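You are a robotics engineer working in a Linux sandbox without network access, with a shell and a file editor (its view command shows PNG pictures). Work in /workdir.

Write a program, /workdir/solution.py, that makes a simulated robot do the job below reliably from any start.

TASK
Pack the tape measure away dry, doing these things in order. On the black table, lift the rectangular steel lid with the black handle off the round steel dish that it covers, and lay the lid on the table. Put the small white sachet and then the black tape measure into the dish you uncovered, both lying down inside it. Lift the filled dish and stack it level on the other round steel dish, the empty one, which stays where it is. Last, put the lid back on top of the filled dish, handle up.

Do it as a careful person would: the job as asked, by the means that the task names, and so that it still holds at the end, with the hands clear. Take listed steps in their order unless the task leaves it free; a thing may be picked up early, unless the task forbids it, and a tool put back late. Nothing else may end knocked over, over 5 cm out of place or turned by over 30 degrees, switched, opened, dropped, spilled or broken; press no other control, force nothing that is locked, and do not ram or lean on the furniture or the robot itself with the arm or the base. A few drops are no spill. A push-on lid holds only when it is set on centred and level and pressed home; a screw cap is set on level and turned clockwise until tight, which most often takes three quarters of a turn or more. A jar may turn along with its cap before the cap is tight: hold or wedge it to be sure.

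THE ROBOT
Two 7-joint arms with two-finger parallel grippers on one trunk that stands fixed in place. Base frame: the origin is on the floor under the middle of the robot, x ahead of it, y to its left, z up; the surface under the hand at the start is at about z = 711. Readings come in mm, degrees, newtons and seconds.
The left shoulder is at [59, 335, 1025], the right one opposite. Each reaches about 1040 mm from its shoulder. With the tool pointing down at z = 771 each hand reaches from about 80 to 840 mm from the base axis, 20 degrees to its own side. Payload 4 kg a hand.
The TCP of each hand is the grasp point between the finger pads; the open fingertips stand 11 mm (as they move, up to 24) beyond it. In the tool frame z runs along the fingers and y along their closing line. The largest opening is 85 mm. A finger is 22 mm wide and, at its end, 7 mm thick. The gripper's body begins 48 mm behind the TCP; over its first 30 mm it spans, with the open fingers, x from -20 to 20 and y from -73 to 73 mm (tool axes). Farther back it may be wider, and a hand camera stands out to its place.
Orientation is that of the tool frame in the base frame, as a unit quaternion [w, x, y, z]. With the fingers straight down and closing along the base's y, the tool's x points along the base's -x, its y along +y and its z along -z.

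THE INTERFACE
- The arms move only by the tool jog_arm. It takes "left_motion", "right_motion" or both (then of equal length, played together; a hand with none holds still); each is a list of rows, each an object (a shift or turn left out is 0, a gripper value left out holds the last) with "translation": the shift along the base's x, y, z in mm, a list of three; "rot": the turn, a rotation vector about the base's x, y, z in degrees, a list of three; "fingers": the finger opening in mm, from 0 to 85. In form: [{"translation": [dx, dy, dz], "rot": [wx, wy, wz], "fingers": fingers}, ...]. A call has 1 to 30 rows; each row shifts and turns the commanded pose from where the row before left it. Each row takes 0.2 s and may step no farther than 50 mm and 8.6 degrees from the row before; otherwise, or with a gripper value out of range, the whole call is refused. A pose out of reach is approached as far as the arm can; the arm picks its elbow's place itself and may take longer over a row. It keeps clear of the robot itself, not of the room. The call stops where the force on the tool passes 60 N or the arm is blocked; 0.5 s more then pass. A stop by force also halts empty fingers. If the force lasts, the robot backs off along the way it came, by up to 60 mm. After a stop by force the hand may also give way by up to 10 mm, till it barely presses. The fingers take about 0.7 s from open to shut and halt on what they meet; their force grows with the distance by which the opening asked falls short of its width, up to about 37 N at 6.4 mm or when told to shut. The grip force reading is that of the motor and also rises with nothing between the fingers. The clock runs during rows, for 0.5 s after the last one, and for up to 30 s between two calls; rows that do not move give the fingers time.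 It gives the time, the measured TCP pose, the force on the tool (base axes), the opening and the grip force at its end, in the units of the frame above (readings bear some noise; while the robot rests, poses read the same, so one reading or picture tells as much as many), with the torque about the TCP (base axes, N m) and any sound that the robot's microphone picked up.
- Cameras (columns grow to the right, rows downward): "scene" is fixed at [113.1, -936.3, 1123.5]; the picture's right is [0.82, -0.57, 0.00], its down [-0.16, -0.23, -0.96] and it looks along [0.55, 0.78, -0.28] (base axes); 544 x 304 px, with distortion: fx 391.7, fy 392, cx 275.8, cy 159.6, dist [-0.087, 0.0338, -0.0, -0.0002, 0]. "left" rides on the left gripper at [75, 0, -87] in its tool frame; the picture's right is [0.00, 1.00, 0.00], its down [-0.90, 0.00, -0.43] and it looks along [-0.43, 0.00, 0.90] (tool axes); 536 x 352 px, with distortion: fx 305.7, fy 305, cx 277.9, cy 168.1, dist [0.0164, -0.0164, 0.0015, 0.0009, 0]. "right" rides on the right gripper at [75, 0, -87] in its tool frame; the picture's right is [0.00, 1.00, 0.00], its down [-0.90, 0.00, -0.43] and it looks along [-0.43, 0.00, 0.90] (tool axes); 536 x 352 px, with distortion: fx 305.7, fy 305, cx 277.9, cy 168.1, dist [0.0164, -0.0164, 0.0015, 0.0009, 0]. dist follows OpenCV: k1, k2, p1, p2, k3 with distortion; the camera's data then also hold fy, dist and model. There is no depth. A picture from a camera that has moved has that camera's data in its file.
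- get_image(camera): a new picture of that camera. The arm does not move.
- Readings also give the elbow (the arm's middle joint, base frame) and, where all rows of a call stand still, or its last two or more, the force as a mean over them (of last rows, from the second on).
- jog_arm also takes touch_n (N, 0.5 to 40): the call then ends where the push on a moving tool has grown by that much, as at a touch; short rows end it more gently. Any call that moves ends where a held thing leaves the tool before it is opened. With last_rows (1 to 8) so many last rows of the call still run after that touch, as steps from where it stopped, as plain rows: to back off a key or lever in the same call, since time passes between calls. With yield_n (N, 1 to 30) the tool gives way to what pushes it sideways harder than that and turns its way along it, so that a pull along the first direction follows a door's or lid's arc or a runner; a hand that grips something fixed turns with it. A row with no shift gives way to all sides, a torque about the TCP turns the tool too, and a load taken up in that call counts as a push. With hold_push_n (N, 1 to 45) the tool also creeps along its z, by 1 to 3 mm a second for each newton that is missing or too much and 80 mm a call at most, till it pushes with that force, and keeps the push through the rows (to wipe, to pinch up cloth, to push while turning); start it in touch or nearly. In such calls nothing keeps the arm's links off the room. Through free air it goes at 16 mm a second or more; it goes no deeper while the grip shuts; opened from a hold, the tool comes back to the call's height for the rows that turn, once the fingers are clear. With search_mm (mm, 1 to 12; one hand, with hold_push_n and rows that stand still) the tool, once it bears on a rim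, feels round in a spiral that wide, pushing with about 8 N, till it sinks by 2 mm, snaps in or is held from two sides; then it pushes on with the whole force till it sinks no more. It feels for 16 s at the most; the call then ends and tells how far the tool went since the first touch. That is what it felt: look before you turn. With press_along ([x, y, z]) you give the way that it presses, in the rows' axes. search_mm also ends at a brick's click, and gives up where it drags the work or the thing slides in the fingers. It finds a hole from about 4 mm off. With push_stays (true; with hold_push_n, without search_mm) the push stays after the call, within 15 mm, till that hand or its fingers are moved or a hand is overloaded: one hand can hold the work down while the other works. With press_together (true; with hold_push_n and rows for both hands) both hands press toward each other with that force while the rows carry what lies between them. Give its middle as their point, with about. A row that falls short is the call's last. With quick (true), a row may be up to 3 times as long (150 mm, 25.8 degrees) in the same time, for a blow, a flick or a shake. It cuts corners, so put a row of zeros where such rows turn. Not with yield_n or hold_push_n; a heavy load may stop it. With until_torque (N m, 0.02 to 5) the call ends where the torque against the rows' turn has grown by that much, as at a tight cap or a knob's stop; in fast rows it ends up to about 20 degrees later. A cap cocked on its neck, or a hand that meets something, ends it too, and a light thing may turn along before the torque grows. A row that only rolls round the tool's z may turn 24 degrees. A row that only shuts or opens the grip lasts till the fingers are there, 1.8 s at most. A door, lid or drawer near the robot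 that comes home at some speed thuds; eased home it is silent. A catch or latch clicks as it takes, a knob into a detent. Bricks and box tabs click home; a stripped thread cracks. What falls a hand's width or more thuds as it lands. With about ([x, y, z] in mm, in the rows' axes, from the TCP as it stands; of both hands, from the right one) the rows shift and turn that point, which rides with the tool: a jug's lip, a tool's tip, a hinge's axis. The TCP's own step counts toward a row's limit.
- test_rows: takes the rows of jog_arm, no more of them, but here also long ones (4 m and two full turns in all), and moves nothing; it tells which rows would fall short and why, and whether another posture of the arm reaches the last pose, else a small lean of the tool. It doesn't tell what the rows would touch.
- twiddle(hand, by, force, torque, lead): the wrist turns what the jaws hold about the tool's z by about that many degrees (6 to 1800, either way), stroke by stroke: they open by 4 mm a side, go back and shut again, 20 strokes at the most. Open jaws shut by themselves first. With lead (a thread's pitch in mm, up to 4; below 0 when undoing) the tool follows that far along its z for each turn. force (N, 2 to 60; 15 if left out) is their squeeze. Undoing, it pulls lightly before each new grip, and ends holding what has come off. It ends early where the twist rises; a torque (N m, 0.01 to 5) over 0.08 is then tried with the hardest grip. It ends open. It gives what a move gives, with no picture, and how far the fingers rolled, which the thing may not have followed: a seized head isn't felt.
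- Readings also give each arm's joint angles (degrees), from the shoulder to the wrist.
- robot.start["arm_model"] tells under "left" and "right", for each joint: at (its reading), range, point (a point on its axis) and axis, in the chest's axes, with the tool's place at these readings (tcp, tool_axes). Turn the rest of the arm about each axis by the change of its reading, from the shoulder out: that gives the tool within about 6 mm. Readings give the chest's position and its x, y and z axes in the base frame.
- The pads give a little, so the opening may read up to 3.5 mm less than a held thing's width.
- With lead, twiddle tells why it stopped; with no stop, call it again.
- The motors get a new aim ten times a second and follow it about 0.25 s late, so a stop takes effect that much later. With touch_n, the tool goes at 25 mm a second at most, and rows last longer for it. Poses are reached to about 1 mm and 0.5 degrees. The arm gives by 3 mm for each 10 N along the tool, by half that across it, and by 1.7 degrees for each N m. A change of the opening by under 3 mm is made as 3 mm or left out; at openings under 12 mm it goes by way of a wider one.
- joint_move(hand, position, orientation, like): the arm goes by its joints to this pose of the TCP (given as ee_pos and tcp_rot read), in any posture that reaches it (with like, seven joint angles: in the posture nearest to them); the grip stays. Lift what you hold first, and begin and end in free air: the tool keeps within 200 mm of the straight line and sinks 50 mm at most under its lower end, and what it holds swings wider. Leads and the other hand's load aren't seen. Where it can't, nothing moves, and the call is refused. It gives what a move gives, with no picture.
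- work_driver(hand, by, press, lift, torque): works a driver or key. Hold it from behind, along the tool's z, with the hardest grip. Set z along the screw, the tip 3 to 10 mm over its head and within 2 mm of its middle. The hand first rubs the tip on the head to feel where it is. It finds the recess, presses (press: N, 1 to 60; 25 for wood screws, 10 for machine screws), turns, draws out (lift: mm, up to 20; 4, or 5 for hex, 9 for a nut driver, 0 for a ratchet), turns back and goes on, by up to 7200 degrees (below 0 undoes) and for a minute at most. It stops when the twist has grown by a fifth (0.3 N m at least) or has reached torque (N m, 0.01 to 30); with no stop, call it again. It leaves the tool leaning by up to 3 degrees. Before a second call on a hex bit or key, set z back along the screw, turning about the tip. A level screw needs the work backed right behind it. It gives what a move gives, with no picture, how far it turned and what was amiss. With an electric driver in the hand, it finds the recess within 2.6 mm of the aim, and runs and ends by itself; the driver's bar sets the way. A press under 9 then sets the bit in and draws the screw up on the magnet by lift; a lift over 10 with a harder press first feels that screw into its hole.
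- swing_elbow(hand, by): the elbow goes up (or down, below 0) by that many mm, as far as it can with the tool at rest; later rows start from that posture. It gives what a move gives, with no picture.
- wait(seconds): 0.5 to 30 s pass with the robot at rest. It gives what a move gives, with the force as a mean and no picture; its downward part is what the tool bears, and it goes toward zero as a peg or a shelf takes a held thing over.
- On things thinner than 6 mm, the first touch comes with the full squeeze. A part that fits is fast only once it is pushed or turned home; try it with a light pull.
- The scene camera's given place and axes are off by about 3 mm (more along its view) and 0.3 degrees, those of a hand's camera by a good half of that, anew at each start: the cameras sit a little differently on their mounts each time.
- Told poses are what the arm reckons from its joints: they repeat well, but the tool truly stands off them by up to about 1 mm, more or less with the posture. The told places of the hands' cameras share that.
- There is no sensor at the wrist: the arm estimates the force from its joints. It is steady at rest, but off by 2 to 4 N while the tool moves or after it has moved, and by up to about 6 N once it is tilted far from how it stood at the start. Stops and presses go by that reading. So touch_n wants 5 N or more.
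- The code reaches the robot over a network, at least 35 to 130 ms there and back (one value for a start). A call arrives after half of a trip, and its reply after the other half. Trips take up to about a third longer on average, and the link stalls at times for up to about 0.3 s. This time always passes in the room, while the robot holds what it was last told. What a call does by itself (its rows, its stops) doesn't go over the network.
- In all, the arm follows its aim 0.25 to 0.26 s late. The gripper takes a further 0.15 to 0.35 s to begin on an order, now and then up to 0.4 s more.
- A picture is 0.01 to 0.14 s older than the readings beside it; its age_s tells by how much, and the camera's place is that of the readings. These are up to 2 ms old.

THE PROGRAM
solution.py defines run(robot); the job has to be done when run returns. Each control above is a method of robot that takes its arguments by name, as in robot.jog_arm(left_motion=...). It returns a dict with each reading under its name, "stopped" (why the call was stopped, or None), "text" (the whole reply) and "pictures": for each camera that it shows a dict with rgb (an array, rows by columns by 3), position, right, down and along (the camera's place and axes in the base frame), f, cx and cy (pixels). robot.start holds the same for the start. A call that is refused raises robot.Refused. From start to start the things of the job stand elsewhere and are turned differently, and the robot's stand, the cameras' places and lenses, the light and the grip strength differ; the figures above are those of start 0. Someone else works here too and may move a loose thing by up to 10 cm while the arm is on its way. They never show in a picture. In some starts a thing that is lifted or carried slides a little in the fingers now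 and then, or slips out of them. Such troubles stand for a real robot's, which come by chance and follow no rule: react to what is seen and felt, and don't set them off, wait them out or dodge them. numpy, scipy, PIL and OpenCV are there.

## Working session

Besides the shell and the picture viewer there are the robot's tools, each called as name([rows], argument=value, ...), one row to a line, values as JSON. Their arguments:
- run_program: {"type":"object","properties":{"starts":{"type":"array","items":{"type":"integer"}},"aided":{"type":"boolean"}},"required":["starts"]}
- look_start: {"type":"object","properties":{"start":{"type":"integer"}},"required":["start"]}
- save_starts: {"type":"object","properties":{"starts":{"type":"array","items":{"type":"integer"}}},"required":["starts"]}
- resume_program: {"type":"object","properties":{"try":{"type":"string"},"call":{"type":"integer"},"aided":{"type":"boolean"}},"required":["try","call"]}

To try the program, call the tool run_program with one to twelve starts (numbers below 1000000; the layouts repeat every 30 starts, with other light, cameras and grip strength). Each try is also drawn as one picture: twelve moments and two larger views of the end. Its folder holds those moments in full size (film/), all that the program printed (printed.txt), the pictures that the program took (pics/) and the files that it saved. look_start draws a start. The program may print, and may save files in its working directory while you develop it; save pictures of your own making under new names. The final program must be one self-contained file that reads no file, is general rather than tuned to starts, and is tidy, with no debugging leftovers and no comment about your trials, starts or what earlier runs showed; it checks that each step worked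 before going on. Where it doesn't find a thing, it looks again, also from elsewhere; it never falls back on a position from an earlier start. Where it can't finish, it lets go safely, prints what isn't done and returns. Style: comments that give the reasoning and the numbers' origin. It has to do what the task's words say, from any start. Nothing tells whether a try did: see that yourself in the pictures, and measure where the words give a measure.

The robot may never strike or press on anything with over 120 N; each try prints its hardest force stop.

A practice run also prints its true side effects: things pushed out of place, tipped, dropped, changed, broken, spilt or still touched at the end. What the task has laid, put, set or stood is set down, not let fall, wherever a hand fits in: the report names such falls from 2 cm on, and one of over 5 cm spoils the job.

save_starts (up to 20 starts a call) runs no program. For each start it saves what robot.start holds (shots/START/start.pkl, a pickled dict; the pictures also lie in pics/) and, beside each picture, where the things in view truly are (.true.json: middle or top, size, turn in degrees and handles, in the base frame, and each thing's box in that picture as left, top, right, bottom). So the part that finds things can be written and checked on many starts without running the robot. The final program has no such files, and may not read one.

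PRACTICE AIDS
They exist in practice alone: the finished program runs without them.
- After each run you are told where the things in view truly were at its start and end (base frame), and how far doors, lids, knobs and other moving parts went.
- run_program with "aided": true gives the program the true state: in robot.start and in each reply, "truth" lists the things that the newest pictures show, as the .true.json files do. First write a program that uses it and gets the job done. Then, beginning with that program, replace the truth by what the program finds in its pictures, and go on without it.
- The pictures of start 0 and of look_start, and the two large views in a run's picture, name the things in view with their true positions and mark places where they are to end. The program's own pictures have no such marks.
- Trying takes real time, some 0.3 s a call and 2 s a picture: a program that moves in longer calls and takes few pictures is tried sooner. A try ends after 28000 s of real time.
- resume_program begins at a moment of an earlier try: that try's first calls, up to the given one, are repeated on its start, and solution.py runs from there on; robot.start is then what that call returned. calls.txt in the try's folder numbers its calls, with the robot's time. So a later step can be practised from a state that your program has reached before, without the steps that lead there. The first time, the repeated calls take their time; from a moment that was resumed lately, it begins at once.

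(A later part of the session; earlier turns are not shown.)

View /workdir/dev/v.png

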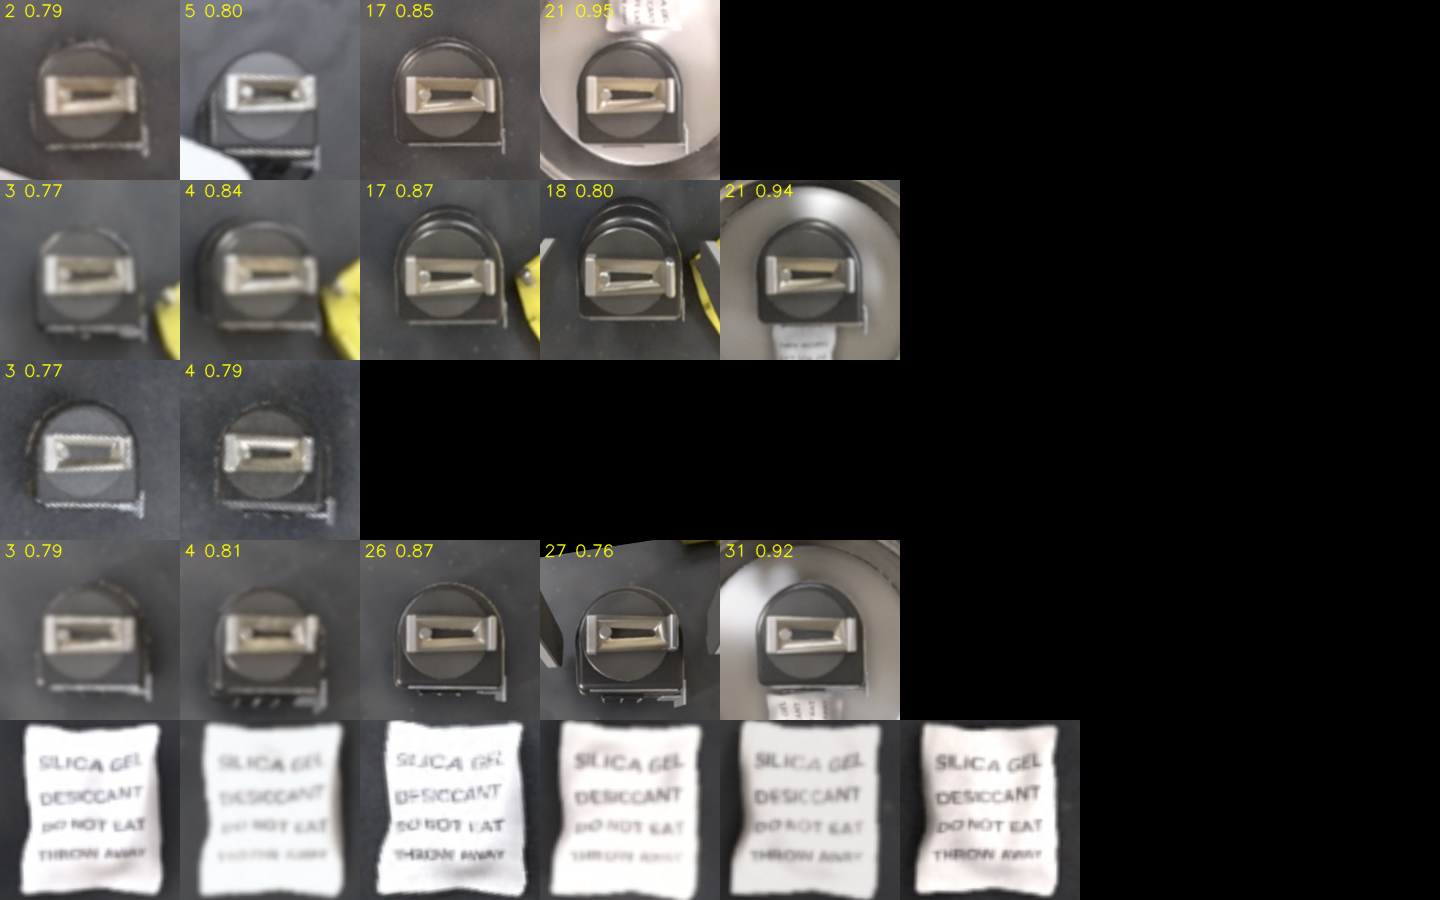

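```bash
cd /workdir && wc -l src/* dev/*.py && cat src/10_head.py src/20_vision.py
```

```text
  105 src/10_head.py
  303 src/20_vision.py
  240 src/30_arm.py
  264 src/40_plan.py
  339 src/50_job.py
   27 dev/camu.py
   74 dev/hook.py
   19 dev/lay.py
   22 dev/lib.py
   15 dev/mont.py
   73 dev/mot0.py
   22 dev/plantest.py
    8 dev/sh.py
   11 dev/sheet.py
   14 dev/t1.py
    9 dev/t2.py
   14 dev/t3.py
   18 dev/t4.py
   24 dev/t5.py
   19 dev/t6.py
   21 dev/t7.py
   12 dev/table.py
 1653 total
"""Pack the tape measure away dry.

The lid goes from its dish to a free patch of the table, the sachet and the tape measure go into
the dish, the dish is nested in the spare one, and the lid goes back on top. Things are found by
fitting their outlines to the hand cameras' pictures; each is looked at again just before it is
gripped and after it is let go, and a step that did not come off is done again.

Units: mm, degrees, N; base frame. A tool pose is [x, y, z, heading, pitch, roll]. With all three
angles 0 the fingers point down and the camera stands out toward +x. The heading turns that about
the vertical, the pitch swings the fingertips toward the camera's side, and the roll swings them
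along their closing line.
"""
import copy
from contextlib import contextmanager, suppress
from dataclasses import dataclass, field, replace

import cv2
import numpy as np
from scipy.spatial.transform import Rotation

# Sizes of the things, measured in the hand cameras' pictures and by touch.
TABLE = 711.0                   # the table's top
LID_SIZE = (182.0, 147.0)       # the handle runs along the long side
LID_PLATE = 10.0                # top of the plate over the lid's foot
LID_BAR = 34.0                  # axis of the handle's bar over the lid's foot
BAR_WIDTH = 8.0
BAR_HALF = 37.0                 # from the lid's middle to the handle's posts
RIM_R, RIM_Z = 75.0, 42.0       # outer radius and height of a dish's rim
FLOOR_R, FLOOR_Z = 62.5, 14.0   # a dish stands on a foot, so its floor is raised
WALL_LEAN = 22.0                # flare of the wall between floor and rim
SACHET_SIZE = (32.0, 40.0, 4.0)
TAPE_SIZE = (56.0, 54.0, 33.0)  # along the belt clip, across it, height with the clip
HEIGHTS = {"lid": LID_BAR + BAR_WIDTH / 2, "dish": RIM_Z, "sachet": SACHET_SIZE[2], "tape": TAPE_SIZE[2]}

UP = np.array([0.0, 0.0, 1.0])


class Trouble(Exception):
    """A step did not go as planned; it may be tried again after a new look."""


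def wrap(angle, period=360.0):
    return (angle + period / 2) % period - period / 2


def heading_vector(angle):
    a = np.radians(angle)
    return np.stack([np.cos(a), np.sin(a), np.zeros_like(a)], -1)


def spin(points, angle):
    """Points turned about the z axis; `angle` broadcasts against their leading axes."""
    points = np.asarray(points, float)
    c, s = np.cos(np.radians(angle)), np.sin(np.radians(angle))
    x, y, z = points[..., 0], points[..., 1], points[..., 2]
    return np.stack(np.broadcast_arrays(c * x - s * y, s * x + c * y, z), -1)


def grid(*axes):
    """All combinations of the given values, one to a row."""
    return np.stack(np.meshgrid(*axes, indexing="ij"), -1).reshape(-1, len(axes)).astype(float)


@dataclass
class Thing:
    """Where a thing is: the middle of its foot, its turn, and its lean as a rotation vector."""
    kind: str
    at: np.ndarray
    yaw: float = 0.0
    lean: np.ndarray = field(default_factory=lambda: np.zeros(2))
    score: float = 0.0

    @property
    def axes(self):
        return (Rotation.from_rotvec([*self.lean, 0], degrees=True)
                * Rotation.from_euler("z", self.yaw, degrees=True)).as_matrix()

    @property
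    def tilt(self):
        return float(np.hypot(*self.lean))

    @property
    def level(self):
        return replace(self, lean=np.zeros(2))

    def to_base(self, points):
        return np.asarray(points, float) @ self.axes.T + self.at

    def to_local(self, points):
        return (np.asarray(points, float) - self.at) @ self.axes

    def apart(self, other):
        return float(np.hypot(*(self.at - other.at)[:2]))


def outline(kind):
    """Points round a thing's foot, in its own frame."""
    if kind == "dish":
        return RIM_R * heading_vector(np.arange(0, 360, 15))
    size = {"lid": LID_SIZE, "sachet": SACHET_SIZE, "tape": TAPE_SIZE}[kind]
    points = grid(np.linspace(-1, 1, 5), np.linspace(-1, 1, 5), [0])
    points = points[np.abs(points).max(1) == 1] * [size[0] / 2, size[1] / 2, 0]
    return np.vstack([points, [31, -33, 0]]) if kind == "tape" else points      # its hook


# ---------------------------------------------------------------------------------------------
# Seeing
# ---------------------------------------------------------------------------------------------

def fingertip(opening):
    """How far the fingertips stand beyond the TCP. They swing on an arc: 11 mm open, 24 shut."""
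    swing = np.arcsin(opening / 114.3 - 0.087)
    return 11.0 + 53.8 * (np.cos(swing) - np.cos(np.radians(41.0)))


def edge_fields(gray, blur):
    """Four channels: the direction of the brightness gradient, and that direction with its angle
    doubled, which is the same for both sides of a thin line. Their length is near 1 on any clear
    edge and near 0 on the table's mottle, so the light and the contrast hardly matter."""
    level = cv2.GaussianBlur(np.log(gray + 20.0), (0, 0), blur)
    gx, gy = (cv2.Sobel(level, cv2.CV_32F, *d, scale=1 / 8) for d in ((1, 0), (0, 1)))
    size = np.sqrt(gx * gx + gy * gy + 0.03 ** 2)
    gx, gy = gx / size, gy / size
    return np.dstack([gx, gy, cv2.GaussianBlur(np.dstack([gx * gx - gy * gy, 2 * gx * gy]), (0, 0), 1.0)])


def sample(image, pixels):
    """Bilinear look-up at an array of (column, row) with two leading axes; 0 outside."""
    pixels = np.clip(pixels, -1e4, 1e4).astype(np.float32)
    return cv2.remap(image, pixels[..., 0], pixels[..., 1], cv2.INTER_LINEAR)


class View:
    """A hand camera's picture, with the hand's own fingers masked out."""

    def __init__(self, picture, tcp, axes, opening):
        self.picture = picture
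        self.position = np.asarray(picture["position"], float)
        self.frame = np.array([picture["right"], picture["down"], picture["along"]], float)
        self.rgb = np.asarray(picture["rgb"], np.float32)
        self.gray = self.rgb.mean(2)
        self.clear = np.zeros(self.gray.shape, np.float32)
        self.clear[2:-14, 2:-2] = 1     # the gripper's body shows in the lowest rows
        half, tip = opening / 2, fingertip(opening)
        # Corners of the gripper's parts in the tool frame, read off pictures at several openings.
        pad = grid([-12.5, 11.5], [half - 1.2, half + 8.5], [tip + 1, tip - 39])
        finger = np.vstack([grid([-8, 8], [half + 5, half + 13.5], [tip - 14]),
                            grid([-12, 11], [half - 1, half + 16], [tip - 44, tip - 75])])
        link = np.vstack([grid([-10, 11], [half + 5, half + 30], [tip - 42]),
                          grid([-10, 11], [half + 5, half + 62], [tip - 76])])
        body = np.vstack([grid([-20, 0], [half + 5], [tip - 44]), grid([-20, 0], [0], [-45]),
                          grid([-20, 0], [0, half + 5], [-60])])
        for part in (pad, finger, link, body):
            for side in (1, -1):
                corners = self.project((part * [1, side, 1]) @ axes.T + tcp)
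                cv2.fillConvexPoly(self.clear, cv2.convexHull(corners.astype(np.int32)), 0)
        self.sharp, self.softened = edge_fields(self.gray, 0.9), {}

    def edges(self, blur):
        """The edge channels, widened by about `blur` pixels and raised back to their height."""
        blur = round(2 * blur) / 2
        if blur not in self.softened:
            fields = self.sharp * self.clear[..., None]
            if blur:        # a sharp edge's own profile is about 1.4 pixels wide to each side
                fields = cv2.GaussianBlur(fields, (0, 0), blur) * np.float32(np.hypot(1, blur / 1.4))
            self.softened[blur] = fields * self.clear[..., None]
        return self.softened[blur]

    def without(self, things):
        """The same view with these things, and so what they hide, masked out as well."""
        view = copy.copy(self)
        view.clear, view.softened = self.clear.copy(), {}
        for thing in things:
            shell = np.vstack([outline(thing.kind), SHAPES[thing.kind].edges[:, :3]])
            corners = self.project(thing.to_base(shell + 3 * np.sign(shell) * [1, 1, 0]))
            cv2.fillConvexPoly(view.clear, cv2.convexHull(corners.astype(np.int32)), 0)
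        return view

    def project(self, points):
        """Pixels of points of the base frame, with the lens's distortion; far off if behind it."""
        p, c = (points - self.position) @ self.frame.T, self.picture
        depth = np.maximum(p[..., 2], 1.0)
        x, y = np.clip(p[..., 0] / depth, -1.5, 1.5), np.clip(p[..., 1] / depth, -1.5, 1.5)
        k1, k2, p1, p2, k3 = c.get("dist", np.zeros(5))
        r2 = x * x + y * y
        bend = np.maximum(1 + r2 * (k1 + r2 * (k2 + r2 * k3)), 0.75)
        u = x * bend + 2 * p1 * x * y + p2 * (r2 + 2 * x * x)
        v = y * bend + p1 * (r2 + 2 * y * y) + 2 * p2 * x * y
        return np.stack([c["f"] * u + c["cx"], c.get("fy", c["f"]) * v + c["cy"]], -1)

    def flat(self, image, chart, z):
        """The image as it would lie on the level plane at height z, and where that is seen."""
        pixels = self.project(chart.points(z))
        shrink = chart.cell * self.picture["f"] / max(self.position[2] - z, 1.0)
        if shrink > 1.3:
            image = cv2.GaussianBlur(image, (0, 0), 0.35 * shrink)
        seen = (sample(self.clear, pixels) > 0.99).astype(np.uint8)
        return sample(image, pixels), cv2.erode(seen, np.ones((5, 5), np.uint8)).astype(np.float32)


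@dataclass
class Chart:
    """A raster over the table: columns run along x, rows along y."""
    low: np.ndarray
    high: np.ndarray
    cell: float

    def points(self, z):
        x, y = np.meshgrid(*(np.arange(self.low[i], self.high[i], self.cell) for i in (0, 1)))
        return np.stack([x, y, np.full_like(x, z)], -1)

    def cells(self, points):
        return (points[..., :2] - self.low) / self.cell


WORK_AREA = (np.array([230.0, -400.0]), np.array([1130.0, 520.0]))     # what the survey shows


def stroke(path, z, spacing, weight, sign):
    """Edge points along a path that runs anticlockwise round a shape: rows of x, y, z, the outward
    normal, and the weights for an edge that is brighter inside (`sign` 1, darker -1) or any (0)."""
    path = np.asarray(path, float)
    along = np.concatenate([[0], np.cumsum(np.linalg.norm(np.diff(path, axis=0), axis=1))])
    count = max(int(along[-1] / spacing), 1)
    at = (np.arange(count) + 0.5) * along[-1] / count
    before, after = (np.stack([np.interp(at + d, along, path[:, i]) for i in (0, 1)], -1)
                     for d in (-0.5, 0.5))
    tangent = (after - before) / np.linalg.norm(after - before, axis=1, keepdims=True)
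    weights = np.array([sign, 1 - abs(sign)]) * weight / count
    return np.column_stack([(before + after) / 2, np.full(count, z), tangent[:, 1], -tangent[:, 0],
                            np.tile(weights, (count, 1))])


def arc(radius, start=0.0, end=360.0, centre=(0.0, 0.0)):
    return centre + radius * heading_vector(np.linspace(start, end, 73))[:, :2]


def rounded_box(length, width, radius, centre=(0.0, 0.0)):
    inner = np.array([length, width]) / 2 - radius
    path = np.vstack([arc(radius, 90 * i, 90 * i + 90, inner * corner + centre)
                      for i, corner in enumerate(([1, 1], [-1, 1], [-1, -1], [1, -1]))])
    return np.vstack([path, path[:1]])


@dataclass
class Shape:
    """A thing's edges, the turn after which they repeat, the step in which to try turns, how far
    the true edges may stray, and the score that a true find reaches (1 is a clear edge all round)."""
    edges: np.ndarray
    period: float
    yaw_step: float
    play: float
    enough: float


SHAPES = {
    # The bright plate and the dark bar over it.
    "lid": Shape(np.vstack([stroke(rounded_box(*LID_SIZE, 19), LID_PLATE, 5, 0.8, 1),
                            stroke([[-33, -4], [33, -4]], LID_BAR, 5, 0.1, -1),
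                            stroke([[33, 4], [-33, 4]], LID_BAR, 5, 0.1, -1)]), 180, 3, 0.4, 0.5),
    # The rim and the crease round the floor; both mirror the room, so their contrast varies.
    "dish": Shape(np.vstack([stroke(arc(RIM_R - 0.5), RIM_Z, 5, 0.4, 0),
                             stroke(arc(RIM_R), RIM_Z, 5, 0.3, 1),
                             stroke(arc(FLOOR_R - 0.5), FLOOR_Z, 5, 0.3, 0)]), 360, 360, 0.4, 0.45),
    "sachet": Shape(stroke(rounded_box(31, 38.5, 1), 2, 2, 1.0, 1), 180, 7.5, 0.9, 0.6),
    # On a dish's floor the sachet may look darker than the steel, or brighter.
    "packed sachet": Shape(stroke(rounded_box(31, 38.5, 1), 2, 2, 1.0, 0), 180, 7.5, 0.9, 0.3),
    # The bright belt clip, its dark slot, and the faint outline of the black case.
    "tape": Shape(np.vstack([stroke(rounded_box(43, 17.5, 1, (0, -2)), 32, 2, 0.5, 1),
                             stroke([[-10, -4.8], [11, -4.8]], 30, 2, 0.075, -1),
                             stroke([[11, 0.8], [-10, 0.8]], 30, 2, 0.075, -1),
                             stroke(np.vstack([[[27, -22]], arc(27, 0, 180, (0, -2)), [[-27, -24]]]),
                                    23, 3, 0.25, 0),
                             stroke([[-23, -27], [23, -27]], 26, 3, 0.1, 0)]), 360, 7.5, 0.4, 0.35),
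}


def edge_weights(normal, edges):
    """What to multiply the four edge channels by, for edges with these unit normals in a raster."""
    nx, ny = normal[..., 0], normal[..., 1]
    signed, either = edges[:, 5], edges[:, 6]
    return np.stack([-signed * nx, -signed * ny,
                     either * (nx * nx - ny * ny), either * 2 * nx * ny], -1)


def search(kind, shape, views, z, low, high, count):
    """The best few places and turns for a level thing with its foot at z, within a box.
    The views are laid over one another at the height of each edge, so that look-alikes at other
    heights smear out, and the shape is then slid over the result."""
    reach = np.linalg.norm(shape.edges[:, :2], axis=1).max() + 4
    chart = Chart(low - reach, high + reach, 2.0 if reach > 60 else 1.25)
    heights = np.round(shape.edges[:, 2] / 8)
    layers = []
    for height in np.unique(heights):
        edges, total, seen = shape.edges[heights == height], 0, 0
        for view in views:
            gray, clear = view.flat(view.gray, chart, z + edges[:, 2].mean())
            total, seen = total + edge_fields(gray, 1.0) * clear[..., None], seen + clear
        layers.append((edges, total / np.maximum(seen, 1)[..., None]))
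    rim = int(reach / chart.cell)
    rows, columns = np.array(seen.shape) - 2 * rim
    best, turn = np.full((rows, columns), -1, np.float32), np.zeros((rows, columns))
    for yaw in np.arange(0, shape.period, shape.yaw_step):
        score = np.zeros((rows, columns), np.float32)
        for edges, fields in layers:
            offsets = rim + np.round(spin(edges[:, :3], yaw)[:, :2] / chart.cell).astype(int)
            weights = edge_weights(spin(edges[:, [3, 4, 4]], yaw), edges)
            for channel in np.flatnonzero(np.abs(weights).sum(0)):
                kernel = np.zeros((2 * rim + 1, 2 * rim + 1), np.float32)
                np.add.at(kernel, (offsets[:, 1], offsets[:, 0]), weights[:, channel])
                score += cv2.matchTemplate(fields[..., channel], kernel, cv2.TM_CCORR)
        turn[score > best] = yaw
        best = np.maximum(best, score)
    found, places = [], chart.points(z)[rim:, rim:]
    for _ in range(count):
        row, column = np.unravel_index(np.argmax(best), best.shape)
        found.append(Thing(kind, places[row, column].copy(), turn[row, column]))
        cv2.circle(best, (int(column), int(row)), int(12 / chart.cell), -1, -1)
    return found


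def state_of(thing):
    return np.array([*thing.at, thing.yaw, *thing.lean])


def match(shape, views, states, soft):
    """How well the shape fits the views in each state (x, y, z, yaw, lean about x, about y), its
    edges being allowed `soft` mm of play. What is hidden does not count against it, as long as
    half of it is in view."""
    edges = shape.edges
    axes = (Rotation.from_rotvec(np.pad(states[:, 4:], ((0, 0), (0, 1))), degrees=True)
            * Rotation.from_euler("z", states[:, 3:4], degrees=True)).as_matrix()
    points = edges[:, :3] @ np.swapaxes(axes, 1, 2) + states[:, None, :3]
    onward = (edges[:, [4, 3, 3]] * [-1, 1, 0]) @ np.swapaxes(axes, 1, 2)
    total, seen = 0, 0
    for view in views:
        pixels = view.project(points)
        tangent = view.project(points + onward) - pixels
        tangent /= np.linalg.norm(tangent, axis=-1, keepdims=True) + 1e-9
        # Seen from above, with rows running downward, the outside lies to this side.
        normal = np.stack([-tangent[..., 1], tangent[..., 0]], -1)
        fields = view.edges(soft * view.picture["f"] / np.linalg.norm(states[0, :3] - view.position))
        fit = (sample(fields, pixels) * edge_weights(normal, edges)).sum(2)
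        weight = np.abs(edges[:, 5:]).sum(1)
        total = total + np.minimum(fit, weight).sum(1)
        seen = seen + sample(view.clear, pixels) @ weight
    return total / np.maximum(seen, 0.5)


def refine(thing, views, spread=(2, 2, 0, 3, 0, 0), pool=None, shape=None):
    """The best fit near a guess, by random trials in a shrinking cloud of the given spread, against
    ever sharper edges. A slight pull toward the guess holds still what the pictures leave open."""
    rng, shape = np.random.default_rng(0), shape or SHAPES[thing.kind]
    guess, spread = state_of(thing), np.array(spread, float)
    spread[3] *= thing.kind != "dish"
    if pool is None:
        pool = guess + spread * rng.standard_normal((1200 if spread[4] else 200, 6))
    pool = np.vstack([guess, pool])
    for shrink in (1.0, 0.7, 0.5, 0.35, 0.25, 0.18, 0.12, 0.08, 0.05, 0.0):
        score = match(shape, views, pool, shape.play + 1.6 * max(shrink - 0.12, 0))
        pull = 0.002 * np.minimum(((pool - guess) / np.maximum(spread, 1e-6)) ** 2, 4).sum(1)
        order = np.argsort(pull - score)[:16]
        state, best = pool[order[0]], score[order[0]]
        kin = pool[rng.choice(order, (3, 150 if spread[4] else 60))]
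        pool = np.vstack([pool[order], kin[0] + 0.6 * (kin[1] - kin[2])
                          + 0.3 * shrink * spread * rng.standard_normal(kin[0].shape)])
    return Thing(thing.kind, state[:3], state[3], state[4:], float(best))


def paper_signs(sachet, views):
    """What tells the sachet from things of like outline: the share of its face that is print,
    how much colour the face has, and the share of its surroundings that is dark."""
    face = grid(np.arange(-12, 12.1, 0.5), np.arange(-16, 16.1, 0.5), [3]).reshape(49, -1, 3)
    around = np.stack([outline("sachet") * 1.45, outline("sachet") * 1.8])
    signs, weights = [], []
    for view in views:
        pixels, beside = view.project(sachet.to_base(face)), view.project(sachet.to_base(around))
        clear, rgb = sample(view.clear, pixels) > 0.99, sample(view.rgb, pixels)
        if clear.mean() > 0.4:
            gray = rgb.mean(2)
            paper = cv2.morphologyEx(gray, cv2.MORPH_CLOSE, np.ones((7, 7), np.uint8))
            white = np.median(paper[clear]) + 1
            ink = (gray < 0.9 * paper) & (paper > 0.6 * white)
            dark = sample(view.gray, beside)[sample(view.clear, beside) > 0.99] < 0.6 * white
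            signs.append([ink[clear].mean(), np.median(np.ptp(rgb[clear], axis=1)) / white,
                          dark.sum() / max(dark.size, 1)])
            weights.append(clear.mean() / np.linalg.norm(sachet.at - view.position) ** 3)
    return np.average(signs, 0, weights) if signs else np.zeros(3)


def free_table(views):
    """A chart, and for each of its cells the distance to the nearest thing or table edge.
    Bare table is dark, colourless and without sharp edges in the views that show it."""
    chart = Chart(*WORK_AREA, 2.0)
    votes, seen = 0, 0
    for view in views:
        rgb, clear = view.flat(view.rgb, chart, TABLE)
        gray, dark = rgb.mean(2), np.percentile(view.gray[view.clear > 0], 35)
        sharp = np.linalg.norm(edge_fields(gray, 1.0)[..., :2], axis=2) > 0.82
        coloured = np.ptp(cv2.GaussianBlur(rgb, (0, 0), 1.5), axis=2) > 0.3 * gray + 10
        marks = ((sharp | coloured | (gray > 2.4 * dark)) * clear).astype(np.uint8)
        _, labels, stats, _ = cv2.connectedComponentsWithStats(marks)
        speck = stats[:, 2:4].max(1) * chart.cell < 26      # dust and chips; the sachet is 32 mm
        # Widened, a low black thing's outline coincides in views from different sides.
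        marks = cv2.dilate(marks * ~speck[labels], np.ones((3, 3), np.uint8))
        votes, seen = votes + marks * clear, seen + clear
    free = np.pad((votes < 0.4 * seen)[1:-1, 1:-1], 1).astype(np.uint8)
    return chart, cv2.distanceTransform(free, cv2.DIST_L2, 5) * chart.cell
```

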